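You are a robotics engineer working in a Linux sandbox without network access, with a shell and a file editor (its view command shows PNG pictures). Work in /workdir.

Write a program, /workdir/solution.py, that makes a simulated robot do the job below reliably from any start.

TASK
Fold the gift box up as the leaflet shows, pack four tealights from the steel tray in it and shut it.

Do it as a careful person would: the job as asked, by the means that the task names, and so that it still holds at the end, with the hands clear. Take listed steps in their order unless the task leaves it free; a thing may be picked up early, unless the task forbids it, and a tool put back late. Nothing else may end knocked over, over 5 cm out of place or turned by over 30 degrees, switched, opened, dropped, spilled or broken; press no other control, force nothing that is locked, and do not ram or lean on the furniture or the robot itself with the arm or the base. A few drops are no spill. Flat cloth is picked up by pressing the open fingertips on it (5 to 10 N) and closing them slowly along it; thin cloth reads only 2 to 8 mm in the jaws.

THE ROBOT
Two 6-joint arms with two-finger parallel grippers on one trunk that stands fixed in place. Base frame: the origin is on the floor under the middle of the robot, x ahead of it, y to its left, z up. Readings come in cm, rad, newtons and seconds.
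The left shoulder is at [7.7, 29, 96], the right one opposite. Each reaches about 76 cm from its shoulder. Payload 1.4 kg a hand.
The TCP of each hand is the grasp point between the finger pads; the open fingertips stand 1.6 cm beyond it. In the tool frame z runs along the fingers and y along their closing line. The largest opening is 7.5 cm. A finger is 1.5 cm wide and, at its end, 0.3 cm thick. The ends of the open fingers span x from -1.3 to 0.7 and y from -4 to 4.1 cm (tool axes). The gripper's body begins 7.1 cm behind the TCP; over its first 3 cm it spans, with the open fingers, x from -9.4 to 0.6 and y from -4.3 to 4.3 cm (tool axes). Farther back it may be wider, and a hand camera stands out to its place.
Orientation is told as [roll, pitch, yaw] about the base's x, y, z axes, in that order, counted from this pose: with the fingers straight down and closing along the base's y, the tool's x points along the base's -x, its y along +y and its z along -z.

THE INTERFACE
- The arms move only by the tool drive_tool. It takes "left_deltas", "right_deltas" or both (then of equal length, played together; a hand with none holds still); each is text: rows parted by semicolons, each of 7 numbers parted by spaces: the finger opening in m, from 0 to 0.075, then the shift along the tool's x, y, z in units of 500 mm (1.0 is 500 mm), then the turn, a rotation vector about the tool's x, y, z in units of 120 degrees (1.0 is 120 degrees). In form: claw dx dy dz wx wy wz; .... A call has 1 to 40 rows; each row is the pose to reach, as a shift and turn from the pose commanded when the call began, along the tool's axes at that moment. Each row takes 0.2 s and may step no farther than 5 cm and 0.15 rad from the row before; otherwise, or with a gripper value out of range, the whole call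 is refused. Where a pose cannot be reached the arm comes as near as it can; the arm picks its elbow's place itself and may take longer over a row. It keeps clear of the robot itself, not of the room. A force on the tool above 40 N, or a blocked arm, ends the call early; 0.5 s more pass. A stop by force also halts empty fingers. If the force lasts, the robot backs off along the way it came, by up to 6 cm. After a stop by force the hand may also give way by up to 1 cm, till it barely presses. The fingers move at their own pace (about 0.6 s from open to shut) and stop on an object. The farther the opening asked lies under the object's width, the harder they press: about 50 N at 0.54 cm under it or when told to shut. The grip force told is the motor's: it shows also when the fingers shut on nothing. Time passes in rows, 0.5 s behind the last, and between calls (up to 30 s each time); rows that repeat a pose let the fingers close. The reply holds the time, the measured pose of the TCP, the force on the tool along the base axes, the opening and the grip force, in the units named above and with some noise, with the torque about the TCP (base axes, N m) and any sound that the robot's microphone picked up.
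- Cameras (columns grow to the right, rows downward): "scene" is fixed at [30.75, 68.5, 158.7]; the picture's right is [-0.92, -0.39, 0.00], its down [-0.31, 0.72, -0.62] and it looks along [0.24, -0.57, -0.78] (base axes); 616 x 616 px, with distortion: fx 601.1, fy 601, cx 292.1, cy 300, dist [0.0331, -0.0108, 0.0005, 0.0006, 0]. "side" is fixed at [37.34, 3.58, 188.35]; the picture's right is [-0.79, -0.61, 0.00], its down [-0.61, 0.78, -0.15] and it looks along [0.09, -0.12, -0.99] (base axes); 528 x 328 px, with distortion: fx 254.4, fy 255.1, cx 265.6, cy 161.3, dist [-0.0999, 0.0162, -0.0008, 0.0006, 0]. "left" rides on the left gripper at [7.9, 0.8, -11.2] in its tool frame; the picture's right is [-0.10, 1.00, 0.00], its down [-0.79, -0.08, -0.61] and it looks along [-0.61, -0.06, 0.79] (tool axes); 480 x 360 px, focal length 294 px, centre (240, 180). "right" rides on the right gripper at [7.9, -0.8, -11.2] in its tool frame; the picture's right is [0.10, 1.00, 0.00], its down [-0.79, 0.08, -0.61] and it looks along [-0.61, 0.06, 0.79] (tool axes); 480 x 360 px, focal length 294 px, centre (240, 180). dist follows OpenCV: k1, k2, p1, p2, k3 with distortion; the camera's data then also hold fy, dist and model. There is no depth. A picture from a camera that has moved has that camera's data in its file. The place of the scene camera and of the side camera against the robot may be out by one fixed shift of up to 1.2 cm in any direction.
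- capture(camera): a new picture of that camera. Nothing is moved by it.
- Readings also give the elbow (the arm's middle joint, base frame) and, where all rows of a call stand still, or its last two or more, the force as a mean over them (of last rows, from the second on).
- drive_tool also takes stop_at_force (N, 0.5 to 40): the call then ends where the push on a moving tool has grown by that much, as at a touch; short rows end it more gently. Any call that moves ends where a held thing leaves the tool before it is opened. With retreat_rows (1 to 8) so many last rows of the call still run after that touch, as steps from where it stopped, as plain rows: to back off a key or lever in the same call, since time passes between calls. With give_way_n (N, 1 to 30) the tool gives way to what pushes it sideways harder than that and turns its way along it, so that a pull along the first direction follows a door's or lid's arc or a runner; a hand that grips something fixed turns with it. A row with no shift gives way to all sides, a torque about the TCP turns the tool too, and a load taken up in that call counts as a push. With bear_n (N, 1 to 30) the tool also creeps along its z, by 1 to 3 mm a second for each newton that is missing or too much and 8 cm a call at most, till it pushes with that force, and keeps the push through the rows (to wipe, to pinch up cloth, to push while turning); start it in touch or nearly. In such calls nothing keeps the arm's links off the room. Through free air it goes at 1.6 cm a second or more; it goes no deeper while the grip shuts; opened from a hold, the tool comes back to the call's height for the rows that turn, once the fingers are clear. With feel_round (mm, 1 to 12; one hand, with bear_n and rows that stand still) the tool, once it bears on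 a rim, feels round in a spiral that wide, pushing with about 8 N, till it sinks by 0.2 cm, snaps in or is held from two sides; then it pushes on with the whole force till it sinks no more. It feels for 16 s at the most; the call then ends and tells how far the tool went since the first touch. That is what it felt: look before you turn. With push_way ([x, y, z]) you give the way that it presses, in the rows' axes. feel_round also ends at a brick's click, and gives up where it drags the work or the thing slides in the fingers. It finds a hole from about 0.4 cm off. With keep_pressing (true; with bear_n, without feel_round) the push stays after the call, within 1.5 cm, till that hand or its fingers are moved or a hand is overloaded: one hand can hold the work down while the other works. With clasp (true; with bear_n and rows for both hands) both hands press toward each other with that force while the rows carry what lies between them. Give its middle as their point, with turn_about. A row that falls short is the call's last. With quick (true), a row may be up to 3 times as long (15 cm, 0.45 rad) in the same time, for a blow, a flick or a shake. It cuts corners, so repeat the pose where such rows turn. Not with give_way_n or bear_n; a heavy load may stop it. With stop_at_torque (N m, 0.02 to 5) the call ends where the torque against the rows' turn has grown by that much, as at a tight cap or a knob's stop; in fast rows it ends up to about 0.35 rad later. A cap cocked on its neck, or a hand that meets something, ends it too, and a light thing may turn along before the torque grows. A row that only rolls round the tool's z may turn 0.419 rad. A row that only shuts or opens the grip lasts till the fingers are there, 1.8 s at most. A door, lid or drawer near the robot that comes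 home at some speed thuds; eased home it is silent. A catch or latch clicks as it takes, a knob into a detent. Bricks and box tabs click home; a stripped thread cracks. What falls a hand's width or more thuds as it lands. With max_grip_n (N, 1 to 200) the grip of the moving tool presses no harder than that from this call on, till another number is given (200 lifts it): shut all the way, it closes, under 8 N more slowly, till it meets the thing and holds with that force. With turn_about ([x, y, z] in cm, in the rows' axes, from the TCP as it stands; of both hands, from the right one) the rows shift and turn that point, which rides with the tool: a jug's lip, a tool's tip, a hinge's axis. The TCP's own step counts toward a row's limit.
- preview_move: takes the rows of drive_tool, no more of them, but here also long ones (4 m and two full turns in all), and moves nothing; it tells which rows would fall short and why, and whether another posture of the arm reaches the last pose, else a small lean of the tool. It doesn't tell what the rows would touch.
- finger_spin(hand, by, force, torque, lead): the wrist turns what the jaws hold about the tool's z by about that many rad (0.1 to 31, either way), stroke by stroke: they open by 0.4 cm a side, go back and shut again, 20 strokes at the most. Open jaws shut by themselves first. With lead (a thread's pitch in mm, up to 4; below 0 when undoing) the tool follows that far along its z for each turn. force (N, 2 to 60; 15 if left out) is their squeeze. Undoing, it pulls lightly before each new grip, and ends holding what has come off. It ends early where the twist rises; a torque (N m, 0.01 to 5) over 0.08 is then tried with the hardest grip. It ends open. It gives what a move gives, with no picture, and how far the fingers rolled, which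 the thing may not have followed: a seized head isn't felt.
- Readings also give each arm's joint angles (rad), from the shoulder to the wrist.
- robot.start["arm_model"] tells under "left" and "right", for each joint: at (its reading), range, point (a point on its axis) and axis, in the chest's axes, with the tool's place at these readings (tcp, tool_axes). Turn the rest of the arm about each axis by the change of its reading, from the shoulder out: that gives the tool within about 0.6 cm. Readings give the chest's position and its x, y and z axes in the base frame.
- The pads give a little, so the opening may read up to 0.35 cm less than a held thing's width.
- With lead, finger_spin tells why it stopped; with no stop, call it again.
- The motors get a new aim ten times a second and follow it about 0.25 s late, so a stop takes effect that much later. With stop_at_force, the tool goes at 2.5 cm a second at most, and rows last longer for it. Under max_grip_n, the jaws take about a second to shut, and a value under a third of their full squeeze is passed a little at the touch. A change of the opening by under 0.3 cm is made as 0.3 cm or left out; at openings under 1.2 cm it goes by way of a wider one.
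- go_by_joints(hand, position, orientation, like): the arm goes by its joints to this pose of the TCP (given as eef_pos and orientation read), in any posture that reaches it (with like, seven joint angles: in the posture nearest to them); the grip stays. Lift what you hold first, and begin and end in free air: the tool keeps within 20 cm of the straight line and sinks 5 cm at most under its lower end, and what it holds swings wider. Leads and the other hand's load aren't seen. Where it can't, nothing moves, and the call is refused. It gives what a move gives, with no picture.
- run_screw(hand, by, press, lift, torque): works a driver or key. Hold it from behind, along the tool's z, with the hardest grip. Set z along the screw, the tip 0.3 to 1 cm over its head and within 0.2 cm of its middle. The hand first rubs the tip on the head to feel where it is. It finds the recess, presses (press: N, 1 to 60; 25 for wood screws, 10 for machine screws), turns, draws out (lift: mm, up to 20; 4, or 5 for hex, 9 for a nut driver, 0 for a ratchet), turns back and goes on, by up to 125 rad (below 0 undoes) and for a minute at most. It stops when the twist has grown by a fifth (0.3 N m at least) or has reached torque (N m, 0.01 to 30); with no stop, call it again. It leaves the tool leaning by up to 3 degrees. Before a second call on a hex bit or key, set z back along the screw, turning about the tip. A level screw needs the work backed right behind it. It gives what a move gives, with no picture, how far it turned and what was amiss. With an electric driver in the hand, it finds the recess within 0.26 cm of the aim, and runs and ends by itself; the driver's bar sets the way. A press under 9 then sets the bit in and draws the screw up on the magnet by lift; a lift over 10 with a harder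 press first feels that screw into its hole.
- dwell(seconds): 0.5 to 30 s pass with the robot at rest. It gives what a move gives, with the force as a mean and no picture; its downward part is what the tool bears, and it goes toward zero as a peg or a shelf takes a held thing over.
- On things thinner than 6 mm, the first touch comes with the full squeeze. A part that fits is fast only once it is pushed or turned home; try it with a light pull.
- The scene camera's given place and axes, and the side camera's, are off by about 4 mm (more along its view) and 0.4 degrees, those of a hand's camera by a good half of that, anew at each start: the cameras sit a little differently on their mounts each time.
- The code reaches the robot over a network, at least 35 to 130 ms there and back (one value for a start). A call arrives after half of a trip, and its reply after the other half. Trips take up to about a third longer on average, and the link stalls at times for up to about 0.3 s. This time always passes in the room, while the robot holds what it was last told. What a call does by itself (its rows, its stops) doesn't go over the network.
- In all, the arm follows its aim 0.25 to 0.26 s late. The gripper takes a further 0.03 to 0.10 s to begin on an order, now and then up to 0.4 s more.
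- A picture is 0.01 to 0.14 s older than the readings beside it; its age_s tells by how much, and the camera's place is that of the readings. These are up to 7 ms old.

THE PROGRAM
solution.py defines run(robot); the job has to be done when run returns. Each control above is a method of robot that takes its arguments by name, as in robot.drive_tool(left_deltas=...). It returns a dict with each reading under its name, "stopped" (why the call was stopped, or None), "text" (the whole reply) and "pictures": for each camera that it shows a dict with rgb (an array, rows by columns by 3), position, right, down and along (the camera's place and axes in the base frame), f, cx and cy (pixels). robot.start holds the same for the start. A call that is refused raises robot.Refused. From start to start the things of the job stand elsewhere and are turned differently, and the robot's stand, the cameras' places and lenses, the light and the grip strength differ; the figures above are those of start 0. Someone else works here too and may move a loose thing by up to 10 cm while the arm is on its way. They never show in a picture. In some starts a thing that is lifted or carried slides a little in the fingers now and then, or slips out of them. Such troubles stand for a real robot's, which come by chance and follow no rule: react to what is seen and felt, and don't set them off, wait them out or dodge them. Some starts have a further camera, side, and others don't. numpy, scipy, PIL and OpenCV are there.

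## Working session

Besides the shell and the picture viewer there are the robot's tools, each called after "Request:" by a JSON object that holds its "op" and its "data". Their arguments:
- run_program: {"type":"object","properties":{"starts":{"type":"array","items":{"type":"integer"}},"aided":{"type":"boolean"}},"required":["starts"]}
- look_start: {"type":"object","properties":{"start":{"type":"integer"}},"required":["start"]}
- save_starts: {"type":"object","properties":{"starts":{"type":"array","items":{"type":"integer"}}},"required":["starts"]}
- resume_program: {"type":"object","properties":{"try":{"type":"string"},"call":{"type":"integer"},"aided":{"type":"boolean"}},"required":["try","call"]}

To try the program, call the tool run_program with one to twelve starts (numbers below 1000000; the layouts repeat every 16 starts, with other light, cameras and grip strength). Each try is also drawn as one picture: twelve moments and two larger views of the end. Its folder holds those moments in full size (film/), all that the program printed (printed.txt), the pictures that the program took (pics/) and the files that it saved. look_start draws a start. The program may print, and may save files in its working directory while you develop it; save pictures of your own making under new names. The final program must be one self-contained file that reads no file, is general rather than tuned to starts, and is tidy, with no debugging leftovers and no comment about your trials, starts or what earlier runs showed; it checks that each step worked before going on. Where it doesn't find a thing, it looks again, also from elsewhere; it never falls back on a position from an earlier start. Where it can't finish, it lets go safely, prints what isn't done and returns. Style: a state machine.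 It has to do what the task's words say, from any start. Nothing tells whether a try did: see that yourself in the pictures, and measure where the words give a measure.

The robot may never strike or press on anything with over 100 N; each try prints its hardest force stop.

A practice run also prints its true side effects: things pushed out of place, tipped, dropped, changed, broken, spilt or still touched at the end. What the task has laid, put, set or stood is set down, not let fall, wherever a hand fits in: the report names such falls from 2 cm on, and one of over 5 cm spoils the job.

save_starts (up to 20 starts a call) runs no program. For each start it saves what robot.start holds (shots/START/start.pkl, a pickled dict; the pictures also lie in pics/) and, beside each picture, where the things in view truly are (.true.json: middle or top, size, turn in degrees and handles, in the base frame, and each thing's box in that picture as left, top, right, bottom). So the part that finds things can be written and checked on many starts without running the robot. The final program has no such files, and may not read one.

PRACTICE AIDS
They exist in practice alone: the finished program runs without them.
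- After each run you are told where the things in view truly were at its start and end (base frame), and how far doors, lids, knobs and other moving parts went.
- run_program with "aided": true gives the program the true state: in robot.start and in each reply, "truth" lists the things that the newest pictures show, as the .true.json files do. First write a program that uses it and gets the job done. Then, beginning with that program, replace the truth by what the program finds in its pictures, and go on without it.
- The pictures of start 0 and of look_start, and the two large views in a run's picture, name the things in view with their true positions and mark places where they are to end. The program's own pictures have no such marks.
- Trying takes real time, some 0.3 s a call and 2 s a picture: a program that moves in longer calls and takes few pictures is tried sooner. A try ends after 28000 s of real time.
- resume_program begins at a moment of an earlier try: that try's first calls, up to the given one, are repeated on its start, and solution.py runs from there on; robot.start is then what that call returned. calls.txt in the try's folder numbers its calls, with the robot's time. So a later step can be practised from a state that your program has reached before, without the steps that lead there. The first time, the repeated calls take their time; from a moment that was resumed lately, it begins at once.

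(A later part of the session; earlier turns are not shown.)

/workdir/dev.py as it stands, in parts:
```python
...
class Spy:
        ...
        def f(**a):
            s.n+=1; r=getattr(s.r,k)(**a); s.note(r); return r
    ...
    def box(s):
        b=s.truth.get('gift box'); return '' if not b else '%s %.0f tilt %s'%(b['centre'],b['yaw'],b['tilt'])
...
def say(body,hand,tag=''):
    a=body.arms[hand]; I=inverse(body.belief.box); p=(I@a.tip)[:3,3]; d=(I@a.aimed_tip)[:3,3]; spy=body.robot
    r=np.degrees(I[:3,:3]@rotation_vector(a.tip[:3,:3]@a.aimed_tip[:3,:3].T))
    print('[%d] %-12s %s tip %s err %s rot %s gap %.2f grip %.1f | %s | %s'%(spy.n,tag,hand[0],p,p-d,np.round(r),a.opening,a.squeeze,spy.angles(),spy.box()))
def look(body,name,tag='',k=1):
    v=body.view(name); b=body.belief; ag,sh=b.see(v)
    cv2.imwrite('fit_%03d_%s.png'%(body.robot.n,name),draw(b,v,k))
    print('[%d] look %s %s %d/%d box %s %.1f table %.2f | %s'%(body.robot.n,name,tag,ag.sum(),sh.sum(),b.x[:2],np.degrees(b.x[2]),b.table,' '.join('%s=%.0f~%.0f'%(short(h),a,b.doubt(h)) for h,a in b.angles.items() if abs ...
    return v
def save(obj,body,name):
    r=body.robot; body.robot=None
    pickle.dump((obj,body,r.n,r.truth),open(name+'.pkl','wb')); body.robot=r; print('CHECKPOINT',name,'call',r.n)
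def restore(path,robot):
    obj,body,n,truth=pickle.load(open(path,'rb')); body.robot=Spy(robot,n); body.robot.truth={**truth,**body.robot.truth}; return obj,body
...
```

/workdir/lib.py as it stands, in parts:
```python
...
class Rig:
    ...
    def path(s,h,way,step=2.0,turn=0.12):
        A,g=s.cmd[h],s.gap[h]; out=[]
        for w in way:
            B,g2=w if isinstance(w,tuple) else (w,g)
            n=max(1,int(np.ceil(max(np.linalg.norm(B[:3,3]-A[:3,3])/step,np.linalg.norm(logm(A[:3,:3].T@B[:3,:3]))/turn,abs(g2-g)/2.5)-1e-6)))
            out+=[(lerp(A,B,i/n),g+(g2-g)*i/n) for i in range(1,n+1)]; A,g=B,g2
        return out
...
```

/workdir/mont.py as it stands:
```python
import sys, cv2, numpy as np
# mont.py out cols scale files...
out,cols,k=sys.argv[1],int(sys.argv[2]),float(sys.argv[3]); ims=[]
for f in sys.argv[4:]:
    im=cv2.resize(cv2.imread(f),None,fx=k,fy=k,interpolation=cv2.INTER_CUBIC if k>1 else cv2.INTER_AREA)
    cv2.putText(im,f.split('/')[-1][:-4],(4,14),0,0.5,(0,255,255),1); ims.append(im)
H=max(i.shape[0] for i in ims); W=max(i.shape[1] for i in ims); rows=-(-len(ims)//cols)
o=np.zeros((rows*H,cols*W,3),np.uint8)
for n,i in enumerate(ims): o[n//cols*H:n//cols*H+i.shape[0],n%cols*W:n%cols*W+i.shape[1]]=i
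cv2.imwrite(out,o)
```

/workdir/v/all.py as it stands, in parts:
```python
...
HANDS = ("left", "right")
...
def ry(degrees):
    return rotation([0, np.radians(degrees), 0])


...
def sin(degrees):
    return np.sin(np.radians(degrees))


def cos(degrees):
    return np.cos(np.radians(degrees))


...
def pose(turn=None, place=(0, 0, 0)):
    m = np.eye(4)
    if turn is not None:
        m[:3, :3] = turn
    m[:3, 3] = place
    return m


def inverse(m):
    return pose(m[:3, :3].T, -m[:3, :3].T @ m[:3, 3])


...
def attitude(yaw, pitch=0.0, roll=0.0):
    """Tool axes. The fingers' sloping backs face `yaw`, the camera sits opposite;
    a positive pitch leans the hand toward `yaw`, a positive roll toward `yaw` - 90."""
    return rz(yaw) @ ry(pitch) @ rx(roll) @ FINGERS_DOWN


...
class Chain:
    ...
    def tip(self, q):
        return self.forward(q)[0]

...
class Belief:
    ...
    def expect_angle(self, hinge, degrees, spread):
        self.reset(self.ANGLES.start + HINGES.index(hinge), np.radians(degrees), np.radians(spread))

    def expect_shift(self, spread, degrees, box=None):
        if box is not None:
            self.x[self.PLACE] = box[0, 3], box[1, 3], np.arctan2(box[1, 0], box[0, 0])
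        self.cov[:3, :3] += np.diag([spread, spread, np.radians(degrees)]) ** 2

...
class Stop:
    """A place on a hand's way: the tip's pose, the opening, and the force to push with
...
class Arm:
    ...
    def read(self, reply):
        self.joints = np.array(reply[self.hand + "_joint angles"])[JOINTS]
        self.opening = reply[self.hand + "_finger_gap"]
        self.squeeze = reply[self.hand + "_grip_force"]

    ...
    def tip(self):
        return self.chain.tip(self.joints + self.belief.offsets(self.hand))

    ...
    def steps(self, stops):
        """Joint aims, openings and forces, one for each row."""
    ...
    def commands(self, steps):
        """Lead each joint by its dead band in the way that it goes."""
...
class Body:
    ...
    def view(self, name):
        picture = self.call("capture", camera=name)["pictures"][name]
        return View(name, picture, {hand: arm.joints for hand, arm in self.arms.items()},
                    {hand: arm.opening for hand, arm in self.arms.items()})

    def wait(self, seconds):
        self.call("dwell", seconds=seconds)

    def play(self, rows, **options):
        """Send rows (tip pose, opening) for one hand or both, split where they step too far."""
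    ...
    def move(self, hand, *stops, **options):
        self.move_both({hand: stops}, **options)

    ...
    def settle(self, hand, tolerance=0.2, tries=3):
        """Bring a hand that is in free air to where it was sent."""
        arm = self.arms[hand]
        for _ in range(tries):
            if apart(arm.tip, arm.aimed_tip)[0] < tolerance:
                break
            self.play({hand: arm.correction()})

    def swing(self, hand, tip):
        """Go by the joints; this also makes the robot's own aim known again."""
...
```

```bash
cd /workdir; D=$(ls -d runs/* | tail -1); cat $D/log.txt; ls $D
```

```text
[11] look right  86/123 box [37.02 13.87] -171.4 table 74.02 | 
[15] look right  120/195 box [36.6  13.95] -172.1 table 73.97 | 
   [16] !! None ['right hand out of reach, approached as far as the arm can: row 3 (row 3: the arm would meet the other arm; short by 0.8 cm and 0.0 rad)']
   [17] !! None ['right hand out of reach, approached as far as the arm can: row 1 (row 1: the arm would meet the other arm; short by 0.7 cm and 0.017 rad)']
[19]              r tip [-9.88  6.84  2.58] err [-0.18  1.84  0.58] rot [ 0. -1. -1.] gap 7.51 grip 0.1 |  | [36.0, 14.0, 74.1] -172 tilt 0
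N14 P24 pitch -20 share 0.8 z -0.05:  t0:3.6(6.90,14.3,22) t2:6.4(6.87,13.8,22) t4:9.0(6.87,12.8,22) t6:12.1(6.83,11.3,21) t8:14.4(6.83,10.6,21) t9:0.1(6.29,0.1,22)
   rest 0.1 [35.9, 14.1, 74.2] -172 tilt 0
[39] look left  63/104 box [36.58 14.1 ] -171.5 table 73.96 | 
N14 P24 pitch -20 share 0.8 z 0.06:  t0:3.5(6.94,14.5,21) t2:6.2(6.94,14.4,22) t4:9.1(6.94,13.6,22) t6:12.0(6.90,11.9,21) t8:14.2(6.90,10.3,21) t9:0.0(5.41,0.2,22)
   rest 0.0 [35.9, 14.3, 74.1] -172 tilt 0
[55] look left  65/105 box [36.69 14.31] -171.3 table 73.96 | 
N14 P24 pitch -20 share 0.8 z 0.01:  t0:3.5(6.90,13.6,22) t2:5.9(6.90,12.7,22) t4:8.8(6.87,11.4,22) t6:11.6(6.87,10.3,22) t8:13.7(6.83,8.8,22) t9:0.0(5.44,0.0,22)
   rest 0.0 [35.8, 14.4, 74.1] -171 tilt 0
[74] look left  65/104 box [36.58 14.43] -171.1 table 73.96 | 
calls.txt
film
film.png
fit_011_right.png
fit_015_right.png
fit_039_left.png
fit_055_left.png
fit_074_left.png
log.txt
p026_t0.png
p028_t2.png
p030_t4.png
p032_t6.png
p034_t8.png
p061_t0.png
p063_t2.png
p065_t4.png
p067_t6.png
p069_t8.png
pics
printed.txt
solution.py
```

```bash
cd /workdir; D=runs/011_start4; python3 mont.py v/a.png 2 1.6 $D/p026_t0.png $D/p030_t4.png $D/p034_t8.png $D/p069_t8.png
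```

```text
(no output)
```

View /workdir/v/a.png

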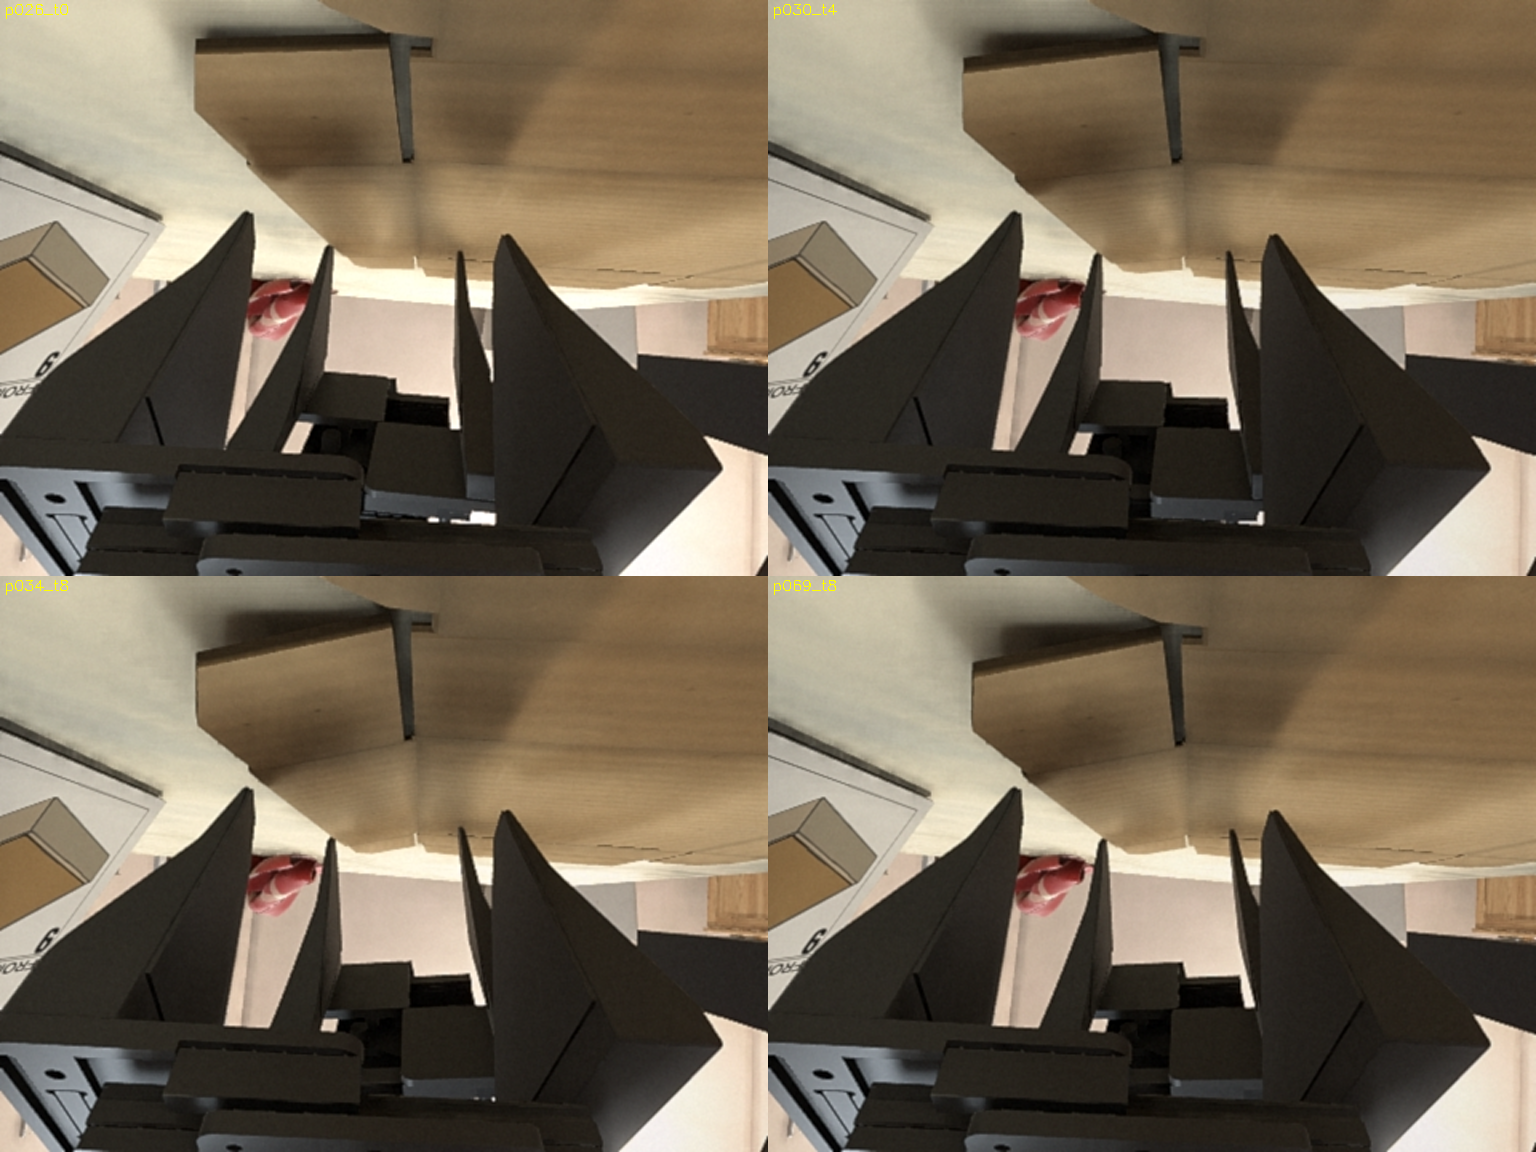

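```bash
cd /workdir; cat > solution.py <<'E'
import sys; sys.path.insert(0,'/workdir')
from dev import *
def run(robot):
    _,b=restore('/workdir/runs/008_start4/pre.pkl',robot); be=b.belief; spy=b.robot
    L,R=HANDS; a=b.arms[L]
    def S(p,yaw,pitch=0,roll=0,gap=None,F=(0,0,0),v=2.5,aside=0): return Stop(be.box@pose(attitude(yaw,pitch,roll),p),gap,be.box[:3,:3]@F,v,aside)
    ang=lambda: spy.truth['gift box left side']['now']
    Y=0
    def trial(N,P,pitch,ts,v=1.0,share=0.8,pics=False):
        def pinch(t,g,P,share=1.0,gap=None,d=-5.95,v=1.0):
            return Stop(be.box@pose(ry(t)@attitude(90,pitch),[d-g/2*cos(t),Y,0.26+g/2*sin(t)]),gap,(0,0,-P),v,-g/2*share)
        b.move(L,S([-9.7,Y,1],90,pitch,gap=7.5)); b.settle(L)
        b.move(L,pinch(-2,7.5,0,v=0.5),pinch(-2,7.5,P,share-0.2))
        rows=a.commands(a.steps([pinch(-2,6.95-4.75*(1-cos(ang())),P,share)]*6)); rows=[(r[0],0) for r in rows]; a.gap=0
        b.play({L:rows},max_grip_n=N); out='N%g P%g pitch %g share %g z %.2f: '%(N,P,pitch,share,a.tip[2,3]-be.table)
        last=0
        for t in ts:
            b.move(L,pinch(t,a.opening,P,v=v)); out+=' t%g:%.1f(%.2f,%.1f,%.0f)'%(t,ang(),a.opening,a.squeeze,spy.last['left_force'][2])
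            if ang()<last-3: break
            last=ang()
        print(out)
        a.gap=a.opening; b.move(L,S([-9.7,Y,6],90,pitch,gap=7.5),max_grip_n=50); print('   rest %.1f'%ang(),spy.box())
        be.expect_shift(0.5,2); be.expect_angle('side-',ang(),2); b.move(L,S([-9.7,Y,8],90,0)); look(b,L); b.view('side')
    slow=[0,4,6,8,10,12,14,17,20,24,28,32,36,40]
    for i in range(5):
        trial(25,27,0,slow)
        if ang()>40: break
E
```

```text
(no output)
```

Request:
{"op": "resume_program", "data": {"try": "008_start4", "call": 9, "aided": true}}

```text
start 4: the program ran to its end; ended at 82 s after 64 calls; force stops 0; side effects: none; picture: runs/012_start4/film.png
truly, at the start (base frame, cm): gift box middle [36.0, 14.0, 74.1], turned -172.0 degrees; tealight middle [29.7, -34.6, 75.4], turned 81.0 degrees; gift box inside top [36.0, 13.8, 74.3], turned -172.0 degrees; tealight middle [41.8, -36.0, 75.4], turned 61.0 degrees; tealight middle [35.9, -29.2, 75.4], turned 101.0 degrees; tealight middle [35.6, -41.4, 75.4], turned 41.0 degrees; steel tray middle [35.7, -35.3, 74.6], turned -139.0 degrees; gift box right lid wing middle [29.5, -9.1, 74.1], turned to 0.0 degrees (shut 90.0, open 0.0); gift box right back ear middle [27.1, 1.6, 74.1], turned to 0.0 degrees (shut 90.0, open 0.0); gift box lid middle [39.0, -7.5, 74.1], turned to 0.0 degrees (shut 90.0, open 0.0); gift box back wall middle [37.5, 3.0, 74.1], turned to -0.0 degrees (shut 90.0, open 0.0); gift box right side middle [25.5, 12.5, 74.1], turned to 0.0 degrees (shut 90.0, open 0.0); gift box lid flap middle [40.4, -17.5, 74.1], turned to 0.0 degrees (shut 90.0, open 0.0); gift box left lid wing middle [48.5, -6.5, 74.1], turned to 0.0 degrees (shut 90.0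, open 0.0); gift box left back ear middle [47.9, 4.5, 74.1], turned to 0.0 degrees (shut 90.0, open 0.0); gift box right front ear middle [24.0, 23.6, 74.1], turned to -0.0 degrees (shut 90.0, open 0.0)
truly, at the end (base frame, cm): gift box middle [35.0, 13.3, 74.1], turned -171.0 degrees; tealight middle [29.7, -34.6, 75.4], turned 81.0 degrees; gift box inside top [35.1, 13.2, 74.3], turned -171.0 degrees; tealight middle [41.8, -36.0, 75.4], turned 61.0 degrees; tealight middle [35.9, -29.2, 75.4], turned 101.0 degrees; tealight middle [35.6, -41.4, 75.4], turned 41.0 degrees; gift box left side middle [45.5, 15.0, 74.2], turned to 0.4 degrees (shut 90.0, open 0.0); gift box left front ear middle [43.7, 26.1, 74.2], turned to 0.0 degrees (shut 90.0, open 0.0); gift box left back ear middle [47.2, 4.1, 74.2], turned to 0.0 degrees (shut 90.0, open 0.0); gift box front wall middle [33.3, 24.3, 74.2], turned to 0.0 degrees (shut 90.0, open 0.0); gift box back wall middle [36.8, 2.4, 74.1], turned to 0.0 degrees (shut 90.0, open 0.0); gift box wall top middle [32.9, 27.0, 74.2], turned to -0.0 degrees (shut 90.0, open 0.0); steel tray middle [35.7, -35.3, 74.6], turned -139.0 degrees; gift box inner wall middle [32.4, 29.6, 74.2], turned to -0.0 degrees (shut 90.0, open 0.0); gift box right side middle [24.6, 11.7, 74.2], turned to 0.0 degrees (shut 90.0, open 0.0); gift box left lid wing middle [47.9, -6.8, 74.2], turned to 0.0 degrees (shut 90.0, open 0.0)
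truly, parts that move: gift box right lid wing turns from 90 (shut) to 0 (open) degrees: 0 at the start, 0 to 0 on the way, 0 at the end; gift box right back ear turns from 90 (shut) to 0 (open) degrees: 0 at the start, 0 to 0 on the way, 0 at the end; gift box lid turns from 90 (shut) to 0 (open) degrees: 0 at the start, 0 to 0 on the way, 0 at the end; gift box back wall turns from 90 (shut) to 0 (open) degrees: -0 at the start, -0 to -0 on the way, 0 at the end; gift box right side turns from 90 (shut) to 0 (open) degrees: 0 at the start, 0 to 0 on the way, 0 at the end; gift box lid flap turns from 90 (shut) to 0 (open) degrees: 0 at the start, 0 to 0 on the way, 0 at the end; gift box left lid wing turns from 90 (shut) to 0 (open) degrees: 0 at the start, 0 to 0 on the way, 0 at the end; gift box left back ear turns from 90 (shut) to 0 (open) degrees: 0 at the start, 0 to 0 on the way, 0 at the end
```

```bash
cd /workdir; D=$(ls -d runs/* | tail -1); cat $D/log.txt
```

```text
N25 P27 pitch 0 share 0.8 z -0.25:  t0:3.6(7.00,22.5,24) t4:9.2(6.97,21.0,24) t6:11.5(6.36,10.2,21) t8:0.0(4.66,0.0,23)
   rest 0.0 [35.7, 13.8, 74.2] -172 tilt 0
[20] look left  79/158 box [36.48 13.59] -170.9 table 74.00 | 
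N25 P27 pitch 0 share 0.8 z -0.18:  t0:3.4(6.83,21.2,23) t4:9.5(6.80,22.4,24) t6:12.2(6.77,21.8,24) t8:15.2(6.73,20.3,23) t10:0.0(3.98,0.0,23)
   rest 0.0 [35.6, 13.7, 74.2] -172 tilt 0
[34] look left  81/158 box [36.47 13.53] -170.8 table 74.00 | 
N25 P27 pitch 0 share 0.8 z -0.14:  t0:3.3(6.80,22.5,24) t4:9.0(6.77,20.9,24) t6:0.2(5.47,0.1,24)
   rest 0.2 [35.4, 13.6, 74.2] -172 tilt 0
[46] look left  77/157 box [36.32 13.47] -170.6 table 74.00 | 
N25 P27 pitch 0 share 0.8 z -0.07:  t0:3.2(6.97,22.1,25) t4:9.0(6.94,20.7,24) t6:0.3(2.31,0.9,24)
   rest 0.3 [35.5, 13.5, 74.1] -171 tilt 0
[58] look left  78/159 box [36.42 13.44] -170.4 table 74.00 | 
N25 P27 pitch 0 share 0.8 z -0.09:  t0:3.5(6.87,22.5,24) t4:9.2(6.83,20.6,24) t6:11.2(5.85,11.2,23) t8:0.4(4.15,0.1,24)
   rest 0.4 [35.0, 13.3, 74.1] -171 tilt 0
[72] look left  78/157 box [36.03 13.14] -170.0 table 74.00 | 
```

```bash
cd /workdir; cat > solution.py <<'E'
import sys; sys.path.insert(0,'/workdir')
from dev import *
def run(robot):
    _,b=restore('/workdir/runs/008_start4/pre.pkl',robot); be=b.belief; spy=b.robot
    L,R=HANDS; a=b.arms[L]
    def S(p,yaw,pitch=0,roll=0,gap=None,F=(0,0,0),v=2.5,aside=0): return Stop(be.box@pose(attitude(yaw,pitch,roll),p),gap,be.box[:3,:3]@F,v,aside)
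    ang=lambda: spy.truth['gift box left side']['now']
    b.move(L,S([-12,-3,4],90))
    b.swing(R,S([0,22,14],230,-10).tip); look(b,R)
    b.move(R,S([3,4,5],230,-35,gap=0)); look(b,R)
    b.move(R,S([3,3,1],230,-35)); b.settle(R)
    b.move(R,S([3,3,0.26],230,-35,v=0.5),S([3,3,0.26],230,-35,F=(0,0,-18))); say(b,R)
    b.view('side'); save(None,b,'pre')
    def trial(Y,lean,N,gap=7.5,yaw=90):
        att=ry(-lean)@attitude(yaw)
        def at(x,z,F=(0,0,0),v=0.5):
            c=np.array([0,gap/2,0]) if yaw==90 else np.array([0.65,0,0])
            return Stop(be.box@pose(att,np.array([x,Y,z])-att@c),gap,be.box[:3,:3]@F,v,c[1])
        w=(0.3 if yaw==90 else 1.0)*sin(lean)
        b.move(L,at(-13.6,2,v=2.5),at(-13.6,1+w,v=2.5)); b.settle(L)
        b.move(L,at(-13.6,w),at(-13.6,w,(0,0,-3)),at(-12.9,w,(0,0,-3),v=0.3),at(-12.9,w,(N,0,-2)))
        def pos():
            p=(inverse(be.box)@a.tip)[:3,3]+att@(np.array([0,gap/2,0]) if yaw==90 else np.array([0.65,0,0])); return '%.2f,%.2f'%(p[0],p[2]-w)
        out='yaw %d lean %g N %g: %s |'%(yaw,lean,N,pos()); last=0
        for t in (2,4,7,10,13,16,20,25,30):
            b.move(L,at(-8.15-4.75*cos(t),w+4.75*sin(t),(N,0,min(3,t*0.25)),v=0.3)); out+=' %g:%.1f(%s)'%(t,ang(),pos())
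            if ang()<last-2: break
            last=ang()
        print(out)
        b.move(L,at(-13,3,v=2.5),at(-14,3,v=2.5)); print('   rest %.1f'%ang(),spy.box())
        return ang()>8
    for args in [(-2,25,8),(-2,10,8),(-2,40,8),(-2,10,8,0,180),(-2,0,8,0,180)]:
        if trial(*args):
            b.move(L,S([-14,-2,7],90,gap=0),S([-11,-2,5],90),S([-12,-2,0.2],90,v=0.5),S([-12,-2,0.2],90,F=(0,0,-8)),S([-12,-2,3],90)); print('flattened',ang())
E
```

```text
(no output)
```

Request:
{"op": "resume_program", "data": {"try": "008_start4", "call": 9, "aided": true}}

```text
start 4: the program ran to its end; ended at 127 s after 81 calls; force stops 0; side effects: gift is still touched; picture: runs/013_start4/film.png
truly, at the start (base frame, cm): gift box middle [36.0, 14.0, 74.1], turned -172.0 degrees; tealight middle [29.7, -34.6, 75.4], turned 81.0 degrees; gift box inside top [36.0, 13.8, 74.3], turned -172.0 degrees; tealight middle [41.8, -36.0, 75.4], turned 61.0 degrees; tealight middle [35.9, -29.2, 75.4], turned 101.0 degrees; tealight middle [35.6, -41.4, 75.4], turned 41.0 degrees; steel tray middle [35.7, -35.3, 74.6], turned -139.0 degrees; gift box right lid wing middle [29.5, -9.1, 74.1], turned to 0.0 degrees (shut 90.0, open 0.0); gift box right back ear middle [27.1, 1.6, 74.1], turned to 0.0 degrees (shut 90.0, open 0.0); gift box lid middle [39.0, -7.5, 74.1], turned to 0.0 degrees (shut 90.0, open 0.0); gift box back wall middle [37.5, 3.0, 74.1], turned to -0.0 degrees (shut 90.0, open 0.0); gift box right side middle [25.5, 12.5, 74.1], turned to 0.0 degrees (shut 90.0, open 0.0); gift box lid flap middle [40.4, -17.5, 74.1], turned to 0.0 degrees (shut 90.0, open 0.0); gift box left lid wing middle [48.5, -6.5, 74.1], turned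 to 0.0 degrees (shut 90.0, open 0.0); gift box left back ear middle [47.9, 4.5, 74.1], turned to 0.0 degrees (shut 90.0, open 0.0); gift box right front ear middle [24.0, 23.6, 74.1], turned to -0.0 degrees (shut 90.0, open 0.0)
truly, at the end (base frame, cm): gift box middle [36.1, 14.4, 74.1], turned -171.0 degrees; tealight middle [29.7, -34.6, 75.4], turned 81.0 degrees; gift box inside top [36.1, 14.2, 74.3], turned -171.0 degrees; tealight middle [41.8, -36.0, 75.4], turned 61.0 degrees; tealight middle [35.9, -29.2, 75.4], turned 101.0 degrees; tealight middle [35.6, -41.4, 75.4], turned 41.0 degrees; gift box left side middle [46.5, 16.0, 74.2], turned to 1.3 degrees (shut 90.0, open 0.0); gift box back wall middle [37.8, 3.4, 74.1], turned to 0.0 degrees (shut 90.0, open 0.0); gift box right side middle [25.7, 12.7, 74.2], turned to 0.0 degrees (shut 90.0, open 0.0); gift box right back ear middle [27.4, 1.8, 74.2], turned to 0.0 degrees (shut 90.0, open 0.0); gift box left front ear middle [44.8, 27.1, 74.2], turned to 0.0 degrees (shut 90.0, open 0.0); gift box left back ear middle [48.2, 5.1, 74.2], turned to 0.0 degrees (shut 90.0, open 0.0); gift box front wall middle [34.4, 25.3, 74.2], turned to -0.0 degrees (shut 90.0, open 0.0); gift box right front ear middle [23.9, 23.8, 74.2], turned to -0.0 degrees (shut 90.0, open 0.0); gift box lid middle [39.4, -7.0, 74.2], turned to -0.0 degrees (shut 90.0, open 0.0); gift box wall top middle [34.0, 28.0, 74.2], turned to -0.0 degrees (shut 90.0, open 0.0)
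truly, parts that move: gift box right lid wing turns from 90 (shut) to 0 (open) degrees: 0 at the start, 0 to 0 on the way, 0 at the end; gift box right back ear turns from 90 (shut) to 0 (open) degrees: 0 at the start, 0 to 0 on the way, 0 at the end; gift box lid turns from 90 (shut) to 0 (open) degrees: 0 at the start, 0 to 0 on the way, -0 at the end; gift box back wall turns from 90 (shut) to 0 (open) degrees: -0 at the start, -0 to -0 on the way, 0 at the end; gift box right side turns from 90 (shut) to 0 (open) degrees: 0 at the start, 0 to 0 on the way, 0 at the end; gift box lid flap turns from 90 (shut) to 0 (open) degrees: 0 at the start, 0 to 0 on the way, 0 at the end; gift box left lid wing turns from 90 (shut) to 0 (open) degrees: 0 at the start, 0 to 0 on the way, 0 at the end; gift box left back ear turns from 90 (shut) to 0 (open) degrees: 0 at the start, 0 to 0 on the way, 0 at the end
```

```bash
cd /workdir; D=$(ls -d runs/* | tail -1); cat $D/log.txt
```

```text
[12] look right  159/202 box [37.15 13.94] -171.4 table 74.02 | 
[14] look right  104/136 box [37.16 13.89] -171.3 table 74.01 | 
[18]              r tip [2.93 3.46 0.55] err [-0.07  0.46  0.29] rot [1. 0. 0.] gap 0.00 grip 45.0 |  | [36.0, 14.0, 74.1] -172 tilt 0
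CHECKPOINT pre call 19
yaw 90 lean 25 N 8: -12.14,-0.18 | 2:-0.0(-10.71,0.11) 4:-0.0(-10.66,0.08) 7:-0.0(-10.46,0.15) 10:-0.0(-10.30,0.11) 13:-0.0(-10.15,0.36) 16:0.0(-10.00,0.42) 20:0.0(-10.10,0.98) 25:0.0(-9.81,1.30) 30:0.0(-9.75,1.72)
   rest 0.0 [36.0, 14.1, 74.1] -172 tilt 0
yaw 90 lean 10 N 8: -12.73,-0.22 | 2:0.0(-12.62,-0.15) 4:0.1(-12.63,-0.10) 7:0.6(-12.63,-0.06) 10:4.6(-12.57,0.22) 13:8.5(-12.54,0.54) 16:9.5(-12.52,0.65) 20:10.4(-12.54,0.74) 25:0.0(-8.09,2.15)
   rest 0.0 [36.0, 14.1, 74.1] -172 tilt 0
yaw 90 lean 40 N 8: -10.74,0.19 | 2:0.0(-10.34,0.23) 4:0.0(-10.25,0.20) 7:0.0(-10.28,0.29) 10:0.0(-10.20,0.27) 13:0.0(-9.84,0.14) 16:0.0(-9.86,0.27) 20:0.0(-9.89,0.51) 25:0.0(-9.82,1.07) 30:0.0(-9.79,1.45)
   rest 0.0 [36.1, 14.3, 74.1] -171 tilt 0
yaw 180 lean 10 N 8: -10.29,0.20 | 2:-0.0(-9.77,0.30) 4:-0.0(-9.54,0.21) 7:-0.0(-9.69,0.39) 10:-0.0(-9.61,0.42) 13:-0.0(-9.55,0.48) 16:0.0(-9.50,0.56) 20:0.0(-9.73,1.15) 25:0.0(-9.82,1.30) 30:0.0(-9.89,1.79)
   rest 0.0 [36.1, 14.3, 74.1] -171 tilt 0
yaw 180 lean 0 N 8: -12.80,-0.28 | 2:0.0(-12.78,-0.27) 4:0.2(-12.82,-0.18) 7:1.3(-12.12,0.37) 10:1.3(-7.55,1.10) 13:1.3(-7.10,1.00) 16:1.3(-6.88,1.19) 20:1.3(-6.97,1.59) 25:1.3(-6.92,2.01) 30:1.3(-6.92,2.37)
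   rest 1.3 [36.1, 14.4, 74.1] -171 tilt 0
```

```bash
cd /workdir; cat > solution.py <<'E'
import sys; sys.path.insert(0,'/workdir')
from dev import *
def run(robot):
    _,b=restore('/workdir/runs/008_start4/pre.pkl',robot); be=b.belief; spy=b.robot
    L,R=HANDS; a=b.arms[L]
    def S(p,yaw,pitch=0,roll=0,gap=None,F=(0,0,0),v=2.5,aside=0): return Stop(be.box@pose(attitude(yaw,pitch,roll),p),gap,be.box[:3,:3]@F,v,aside)
    ang=lambda: spy.truth['gift box left side']['now']
    Y=0
    def trial(N,P,pitch,ts,v=1.0,share=0.8,hold=0):
        def pinch(t,g,P,share=1.0,gap=None,d=-5.95,v=1.0):
            return Stop(be.box@pose(ry(t)@attitude(90,pitch),[d-g/2*cos(t),Y,0.26+g/2*sin(t)]),gap,(0,0,-P),v,-g/2*share)
        b.move(L,S([-9.7,Y,1],90,pitch,gap=7.5)); b.settle(L)
        b.move(L,pinch(-2,7.5,0,v=0.5),pinch(-2,7.5,P,share-0.2))
        rows=a.commands(a.steps([pinch(-2,6.95-4.75*(1-cos(ang())),P,share)]*6)); rows=[(r[0],0) for r in rows]; a.gap=0
        b.play({L:rows},max_grip_n=N); out='N%g P%g pitch %g share %g z %.2f a %.1f: '%(N,P,pitch,share,a.tip[2,3]-be.table,ang())
        last=0
        for t in ts:
            if t=='hold': b.wait(hold); out+=' held %.1f'%ang(); continue
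            b.move(L,pinch(t,a.opening,P,v=v)); out+=' t%g:%.1f(%.2f,%.1f,%.0f)'%(t,ang(),a.opening,a.squeeze,spy.last['left_force'][2])
            if ang()<last-3 and a.squeeze<1: break
            last=ang()
        print(out)
        a.gap=a.opening; b.move(L,pinch(t,a.opening,5,gap=7.5)); r=ang(); b.move(L,S([-9.7,Y,3],90,pitch,gap=7.5),max_grip_n=50); print('   rest %.1f %.1f'%(r,ang()),spy.box())
    trial(12,20,0,[2,4,2,0,-1,-2])
    trial(12,20,0,[2,5,'hold',3,1,0,-1],hold=25)
    slow=[0,4,6,8,10,12,14,17,20,24,28,32,36,40]
    trial(14,22,0,slow,share=0.4)
    trial(14,22,0,slow,share=0.4)
    trial(14,22,0,slow,share=0.4)
E
```

```text
(no output)
```

Request:
{"op": "resume_program", "data": {"try": "008_start4", "call": 9, "aided": true}}

```text
start 4: the program ran to its end; ended at 111 s after 69 calls; force stops 0; side effects: none; picture: runs/014_start4/film.png
truly, at the start (base frame, cm): gift box middle [36.0, 14.0, 74.1], turned -172.0 degrees; tealight middle [29.7, -34.6, 75.4], turned 81.0 degrees; gift box inside top [36.0, 13.8, 74.3], turned -172.0 degrees; tealight middle [41.8, -36.0, 75.4], turned 61.0 degrees; tealight middle [35.9, -29.2, 75.4], turned 101.0 degrees; tealight middle [35.6, -41.4, 75.4], turned 41.0 degrees; steel tray middle [35.7, -35.3, 74.6], turned -139.0 degrees; gift box right lid wing middle [29.5, -9.1, 74.1], turned to 0.0 degrees (shut 90.0, open 0.0); gift box right back ear middle [27.1, 1.6, 74.1], turned to 0.0 degrees (shut 90.0, open 0.0); gift box lid middle [39.0, -7.5, 74.1], turned to 0.0 degrees (shut 90.0, open 0.0); gift box back wall middle [37.5, 3.0, 74.1], turned to -0.0 degrees (shut 90.0, open 0.0); gift box right side middle [25.5, 12.5, 74.1], turned to 0.0 degrees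 (shut 90.0, open 0.0); gift box lid flap middle [40.4, -17.5, 74.1], turned to 0.0 degrees (shut 90.0, open 0.0); gift box left lid wing middle [48.5, -6.5, 74.1], turned to 0.0 degrees (shut 90.0, open 0.0); gift box left back ear middle [47.9, 4.5, 74.1], turned to 0.0 degrees (shut 90.0, open 0.0); gift box right front ear middle [24.0, 23.6, 74.1], turned to -0.0 degrees (shut 90.0, open 0.0)
truly, at the end (base frame, cm): gift box middle [35.0, 13.6, 74.2], turned -171.0 degrees; tealight middle [29.7, -34.6, 75.4], turned 81.0 degrees; gift box inside top [35.0, 13.5, 74.3], turned -171.0 degrees; tealight middle [41.8, -36.0, 75.4], turned 61.0 degrees; tealight middle [35.9, -29.2, 75.4], turned 101.0 degrees; tealight middle [35.6, -41.4, 75.4], turned 41.0 degrees; gift box left side middle [45.4, 15.3, 74.5], turned to 7.4 degrees (shut 90.0, open 0.0); gift box left back ear middle [47.1, 4.4, 74.5], turned to 0.0 degrees (shut 90.0, open 0.0); gift box left front ear middle [43.6, 26.4, 74.5], turned to 0.0 degrees (shut 90.0, open 0.0); gift box back wall middle [36.7, 2.7, 74.2], turned to 0.0 degrees (shut 90.0, open 0.0); gift box front wall middle [33.3, 24.6, 74.2], turned to 0.0 degrees (shut 90.0, open 0.0); gift box wall top middle [32.8, 27.3, 74.2], turned to -0.0 degrees (shut 90.0, open 0.0); gift box inner wall middle [32.4, 29.9, 74.2], turned to -0.0 degrees (shut 90.0, open 0.0); steel tray middle [35.7, -35.3, 74.6], turned -139.0 degrees; gift box left lid wing middle [47.9, -6.5, 74.2], turned to 0.0 degrees (shut 90.0, open 0.0); gift box right side middle [24.6, 12.0, 74.2], turned to 0.0 degrees (shut 90.0, open 0.0)
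truly, parts that move: gift box right lid wing turns from 90 (shut) to 0 (open) degrees: 0 at the start, 0 to 0 on the way, 0 at the end; gift box right back ear turns from 90 (shut) to 0 (open) degrees: 0 at the start, 0 to 0 on the way, 0 at the end; gift box lid turns from 90 (shut) to 0 (open) degrees: 0 at the start, 0 to 0 on the way, 0 at the end; gift box back wall turns from 90 (shut) to 0 (open) degrees: -0 at the start, -0 to -0 on the way, 0 at the end; gift box right side turns from 90 (shut) to 0 (open) degrees: 0 at the start, 0 to 0 on the way, 0 at the end; gift box lid flap turns from 90 (shut) to 0 (open) degrees: 0 at the start, 0 to 0 on the way, 0 at the end; gift box left lid wing turns from 90 (shut) to 0 (open) degrees: 0 at the start, 0 to 0 on the way, 0 at the end; gift box left back ear turns from 90 (shut) to 0 (open) degrees: 0 at the start, 0 to 0 on the way, 0 at the end
```

```bash
cd /workdir; D=$(ls -d runs/* | tail -1); cat $D/log.txt
```

```text
N12 P20 pitch 0 share 0.8 z -0.16 a 0.5:  t2:5.3(7.11,11.7,17) t4:8.8(7.07,9.9,18) t2:5.9(7.11,11.1,20) t0:3.1(7.11,11.9,19) t-1:1.0(7.11,11.9,20) t-2:-0.0(7.11,11.2,19)
   rest 0.1 0.0 [35.6, 14.0, 74.2] -171 tilt 0
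N12 P20 pitch 0 share 0.8 z -0.23 a 0.0:  t2:6.0(6.43,11.6,18) t5:10.3(6.43,9.8,17) held 10.8 t3:7.9(6.39,9.4,20) t1:4.6(6.43,9.9,19) t0:3.8(6.43,10.3,20) t-1:2.2(6.43,10.4,20)
   rest 1.2 1.2 [35.5, 14.0, 74.2] -172 tilt 0
N14 P22 pitch 0 share 0.4 z -0.20 a 1.2:  t0:4.0(6.53,14.2,19) t4:9.8(6.49,13.2,19) t6:12.7(6.49,11.4,18) t8:15.5(6.46,10.1,19) t10:18.3(6.43,9.0,20) t12:3.9(5.10,0.1,19)
   rest 3.9 3.9 [35.5, 13.9, 74.2] -171 tilt 0
N14 P22 pitch 0 share 0.4 z -0.24 a 3.9:  t0:7.0(6.60,14.0,19) t4:10.5(6.56,12.7,19) t6:13.2(6.56,10.7,19) t8:15.7(6.53,10.0,19) t10:17.7(6.53,8.6,18) t12:20.7(6.36,9.3,19) t14:23.2(6.36,8.3,20) t17:5.6(4.15,0.2,18)
   rest 5.6 5.6 [35.3, 13.8, 74.2] -171 tilt 0
N14 P22 pitch 0 share 0.4 z -0.22 a 5.6:  t0:8.7(6.26,15.1,19) t4:14.0(6.22,13.4,20) t6:16.8(6.19,12.3,18) t8:19.8(6.15,10.9,19) t10:22.3(6.15,9.4,20) t12:7.4(4.35,0.0,18)
   rest 7.4 7.4 [35.0, 13.6, 74.2] -171 tilt 0
```

```bash
cd /workdir; tail -2 runs/014_start4/calls.txt; cat >> dev.py <<'E'
def rebase(b,robot,n):
    """Continue with an older belief from a later moment."""
    b.robot.n=n
    for h,a in b.arms.items():
        a.read(robot.start); a.gap=a.opening
        if a.tip[2,3]>b.belief.table+2: b.swing(h,a.tip)
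E
cat > solution.py <<'E'
import sys; sys.path.insert(0,'/workdir')
from dev import *
def run(robot):
    _,b=restore('/workdir/runs/008_start4/pre.pkl',robot); be=b.belief; spy=b.robot
    L,R=HANDS; a=b.arms[L]; rebase(b,robot,78)
    def S(p,yaw,pitch=0,roll=0,gap=None,F=(0,0,0),v=2.5,aside=0): return Stop(be.box@pose(attitude(yaw,pitch,roll),p),gap,be.box[:3,:3]@F,v,aside)
    ang=lambda: spy.truth['gift box left side']['now']
    def relook():
        b.move(L,S([-9.7,0,9],90,0,gap=7.5)); be.expect_shift(1,2); be.expect_angle('side-',ang(),2); look(b,L); b.view('side')
    relook()
    Y=0
    def trial(N,P,pitch,ts,v=1.0,share=0.8,hold=0):
        a0=ang(); d=-8.15-4.75*cos(a0)+7.1
        def pinch(t,g,P,share=1.0,gap=None,v=1.0):
            return Stop(be.box@pose(ry(t)@attitude(90,pitch),[d-g/2*cos(t),Y,0.26+g/2*sin(t)]),gap,(0,0,-P),v,-g/2*share)
        b.move(L,S([d-3.75,Y,5],90,pitch,gap=7.5)); b.settle(L)
        b.move(L,pinch(-2,7.5,0,v=1),pinch(-2,7.5,P,share-0.2))
        rows=a.commands(a.steps([pinch(-2,7.1,P,share)]*6)); rows=[(r[0],0) for r in rows]; a.gap=0
        b.play({L:rows},max_grip_n=N); out='N%g P%g a0 %.1f a %.1f: '%(N,P,a0,ang())
        last=0
        for t in ts:
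            if t=='hold': b.wait(hold); out+=' held %.1f(%.1f)'%(ang(),a.squeeze); continue
            b.move(L,pinch(t,a.opening,P,v=v)); out+=' t%g:%.1f(%.2f,%.1f,%.0f)'%(t,ang(),a.opening,a.squeeze,spy.last['left_force'][2])
            if ang()<last-3 and a.squeeze<1: break
            last=ang()
        print(out)
        t=[t for t in ts if t!='hold'][-1]
        a.gap=a.opening; b.move(L,pinch(t,a.opening,5,gap=7.5)); r=ang(); b.move(L,S([d-3.75,Y,6],90,pitch,gap=7.5),max_grip_n=50); r2=ang(); b.wait(10); print('   rest %.1f %.1f %.1f'%(r,r2,ang()),spy.box())
    trial(16,22,0,[4])
    trial(16,22,0,[4,'hold'],hold=25)
    trial(16,22,0,[7])
    trial(16,22,0,[7,'hold'],hold=25)
    relook()
    trial(16,22,0,[6,10])
    trial(16,22,0,[6,10,14])
    trial(16,22,0,[6,10,14,18])
    relook()
    save(None,b,'mid')
    trial(16,22,0,[6,10,14,18,22,26,30,35,40])
    relook()
E
```

```text
77 110.0 s drive_tool
78 111.2 s drive_tool
```

Request:
{"op": "resume_program", "data": {"try": "014_start4", "call": 78, "aided": true}}

```text
start 4: the program ran to its end; ended at 363 s after 103 calls; force stops 0; side effects: none; picture: runs/015_start4/film.png
truly, at the start (base frame, cm): gift box middle [36.0, 14.0, 74.1], turned -172.0 degrees; tealight middle [29.7, -34.6, 75.4], turned 81.0 degrees; gift box inside top [36.0, 13.8, 74.3], turned -172.0 degrees; tealight middle [41.8, -36.0, 75.4], turned 61.0 degrees; tealight middle [35.9, -29.2, 75.4], turned 101.0 degrees; tealight middle [35.6, -41.4, 75.4], turned 41.0 degrees; steel tray middle [35.7, -35.3, 74.6], turned -139.0 degrees; gift box right lid wing middle [29.5, -9.1, 74.1], turned to 0.0 degrees (shut 90.0, open 0.0); gift box right back ear middle [27.1, 1.6, 74.1], turned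 to 0.0 degrees (shut 90.0, open 0.0); gift box lid middle [39.0, -7.5, 74.1], turned to 0.0 degrees (shut 90.0, open 0.0); gift box back wall middle [37.5, 3.0, 74.1], turned to -0.0 degrees (shut 90.0, open 0.0); gift box right side middle [25.5, 12.5, 74.1], turned to 0.0 degrees (shut 90.0, open 0.0); gift box lid flap middle [40.4, -17.5, 74.1], turned to 0.0 degrees (shut 90.0, open 0.0); gift box left lid wing middle [48.5, -6.5, 74.1], turned to 0.0 degrees (shut 90.0, open 0.0); gift box left back ear middle [47.9, 4.5, 74.1], turned to 0.0 degrees (shut 90.0, open 0.0); gift box right front ear middle [24.0, 23.6, 74.1], turned to -0.0 degrees (shut 90.0, open 0.0)
truly, at the end (base frame, cm): gift box middle [29.4, 11.3, 74.1], turned -166.0 degrees; tealight middle [29.7, -34.6, 75.4], turned 81.0 degrees; gift box inside top [29.4, 11.2, 74.3], turned -166.0 degrees; tealight middle [41.8, -36.0, 75.4], turned 61.0 degrees; tealight middle [35.9, -29.2, 75.4], turned 101.0 degrees; tealight middle [35.6, -41.4, 75.4], turned 41.0 degrees; gift box left side middle [39.5, 13.8, 74.9], turned to 17.9 degrees (shut 90.0, open 0.0); gift box left front ear middle [36.8, 24.7, 74.9], turned to 0.0 degrees (shut 90.0, open 0.0); gift box left back ear middle [42.1, 3.1, 74.9], turned to 0.1 degrees (shut 90.0, open 0.0); gift box front wall middle [26.7, 22.1, 74.2], turned to 0.1 degrees (shut 90.0, open 0.0); gift box back wall middle [32.0, 0.6, 74.1], turned to -0.0 degrees (shut 90.0, open 0.0); gift box wall top middle [26.1, 24.8, 74.2], turned to -0.0 degrees (shut 90.0, open 0.0); steel tray middle [35.7, -35.3, 74.6], turned -139.0 degrees; gift box inner wall middle [25.4, 27.4, 74.2], turned to -0.0 degrees (shut 90.0, open 0.0); gift box right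 side middle [19.1, 8.8, 74.2], turned to 0.0 degrees (shut 90.0, open 0.0); gift box left lid wing middle [43.9, -7.7, 74.2], turned to 0.1 degrees (shut 90.0, open 0.0)
truly, parts that move: gift box right lid wing turns from 90 (shut) to 0 (open) degrees: 0 at the start, 0 to 0 on the way, 0 at the end; gift box right back ear turns from 90 (shut) to 0 (open) degrees: 0 at the start, 0 to 0 on the way, 0 at the end; gift box lid turns from 90 (shut) to 0 (open) degrees: 0 at the start, 0 to 0 on the way, 0 at the end; gift box back wall turns from 90 (shut) to 0 (open) degrees: -0 at the start, -0 to 1 on the way, -0 at the end; gift box right side turns from 90 (shut) to 0 (open) degrees: 0 at the start, 0 to 0 on the way, 0 at the end; gift box lid flap turns from 90 (shut) to 0 (open) degrees: 0 at the start, 0 to 0 on the way, 0 at the end; gift box left lid wing turns from 90 (shut) to 0 (open) degrees: 0 at the start, 0 to 0.1 on the way, 0.1 at the end; gift box left back ear turns from 90 (shut) to 0 (open) degrees: 0 at the start, 0 to 0.1 on the way, 0.1 at the end
```

```bash
cd /workdir; D=$(ls -d runs/* | tail -1); cat $D/log.txt
```

```text
[82] look left  99/158 box [35.81 13.26] -170.4 table 74.00 | s-=7~2
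N16 P22 a0 7.4 a 8.0:  t4:16.6(7.04,13.4,20)
   rest 7.4 7.4 7.4 [35.0, 13.6, 74.2] -171 tilt 0
N16 P22 a0 7.4 a 8.1:  t4:17.2(7.07,15.6,18) held 17.9(12.3)
   rest 7.3 7.3 7.3 [35.0, 13.6, 74.2] -171 tilt 0
N16 P22 a0 7.3 a 7.8:  t7:20.4(7.04,11.0,19)
   rest 6.8 6.8 6.8 [35.0, 13.6, 74.2] -171 tilt 0
N16 P22 a0 6.8 a -0.0:  t7:5.0(3.37,0.0,17) held 5.1(0.0)
   rest 5.1 5.1 5.1 [33.0, 12.8, 74.2] -169 tilt 0
[123] look left  100/155 box [34.06 12.67] -168.1 table 74.00 | s-=5~2
N16 P22 a0 5.1 a 5.4:  t6:17.1(6.87,10.8,19) t10:17.3(6.02,6.4,20)
   rest 7.4 7.4 7.4 [32.7, 12.7, 74.2] -169 tilt 0
N16 P22 a0 7.4 a 7.5:  t6:19.0(6.66,10.6,19) t10:13.6(4.69,2.8,15) t14:8.4(4.11,0.2,16)
   rest 5.9 5.9 5.9 [31.2, 12.2, 74.1] -168 tilt 0
N16 P22 a0 5.9 a 5.9:  t6:15.6(4.96,12.8,19) t10:21.0(4.93,11.7,18) t14:25.1(4.93,10.6,18) t18:22.1(4.39,15.8,18)
   rest 7.4 7.4 7.4 [31.0, 12.0, 74.2] -167 tilt 0
[160] look left  100/155 box [32.07 11.95] -166.4 table 74.01 | s-=7~2
CHECKPOINT mid call 161
N16 P22 a0 7.4 a 7.5:  t6:18.9(6.09,6.8,17) t10:22.5(5.37,6.5,18) t14:21.4(4.45,17.3,16) t18:25.6(4.45,16.7,16) t22:29.7(4.35,11.2,16) t26:33.3(4.35,11.4,14) t30:36.9(4.35,10.6,14) t35:41.2(4.35,10.7,15) t40:45.9(4.35,10.9,20)
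   rest 17.9 17.9 17.9 [29.4, 11.3, 74.1] -166 tilt 0
[180] look left  100/153 box [30.42 11.32] -165.3 table 74.01 | s-=18~2
```

```bash
cd /workdir; tail -1 runs/015_start4/calls.txt; cat > solution.py <<'E'
import sys; sys.path.insert(0,'/workdir')
from dev import *
def run(robot):
    _,b=restore('/workdir/runs/015_start4/mid.pkl',robot); be=b.belief; spy=b.robot
    L,R=HANDS; a=b.arms[L]; rebase(b,robot,181)
    def S(p,yaw,pitch=0,roll=0,gap=None,F=(0,0,0),v=2.5,aside=0): return Stop(be.box@pose(attitude(yaw,pitch,roll),p),gap,be.box[:3,:3]@F,v,aside)
    ang=lambda: spy.truth['gift box left side']['now']
    be.expect_shift(2,3); be.expect_angle('side-',ang(),2); look(b,L); look(b,'side')
    b.move(L,S([-14,-3,8],90,-15,gap=0)); look(b,L)
    b.swing(R,S([0,22,14],230,-10).tip); look(b,R)
    b.move(R,S([3,6,5],230,-35,gap=0)); look(b,R)
    b.move(R,S([3,5,1],230,-35)); b.settle(R)
    b.move(R,S([3,5,0.6],230,-35,v=0.5),S([3,5,0.6],230,-35,F=(0,0,-22))); say(b,R)
    b.view('side')
    Y=-1
    def arc(t,F=0,v=0.7):
        # closed fingers; below 90 the pad meets the edge
        lean=np.interp(t,[20,70,110],[-20,-10,0])
        if t<=60: x,z=-8.15-4.75*cos(t)-np.interp(t,[20,60],[0.3,0.3]),4.75*sin(t)-1.2
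        else: r=3.9; x,z=-8.15-r*cos(t)-0.4*sin(t),r*sin(t)-0.15*cos(t)
        d=np.radians(np.clip(t+25,60,200)-90)
        return Stop(be.box@pose(ry(lean)@attitude(90,-15),[x,Y,z]),0,be.box[:3,:3]@(F*np.array([cos(np.clip(t-90,-25,90)),0,-sin(np.clip(t-90,-25,90))])),v)
    b.move(L,S([-14.5,Y,3],90,-15,-20),S([-14.5,Y,0.4],90,-15,-20)); b.settle(L)
    def go(ts,Fs):
        out=''
        for t,F in zip(ts,Fs):
            b.move(L,arc(t,F)); p=(inverse(be.box)@a.tip)[:3,3]-(inverse(be.box)@a.aimed_tip)[:3,3]; out+=' %d:%.1f(F%g err %.1f,%.1f)'%(t,ang(),F,p[0],p[2])
        print(out,spy.box())
    go([19,30,45,60],[3,7,8,8]); go([50,40,30,20],[5,3,0,0])
    go([45,60,75,90],[5,8,9,10]); go([80,65,50,35,25],[6,3,1,0,0])
    go([60,75,90,105,120],[5,7,10,10,10]); b.view(L); b.view(R); b.view('side'); go([105,90,75,60,45],[6,3,1,0,0])
    go([75,90,105,120,135,150],[3,6,8,10,10,10]); b.view(L); b.view(R); b.view('side'); go([135,120,105,90,75,60],[6,3,1,0,0,0])
    b.wait(20); print(ang())
    b.move(L,S([-15,Y,6],90)); save(None,b,'end')
E
```

```text
181 363.1 s capture
```

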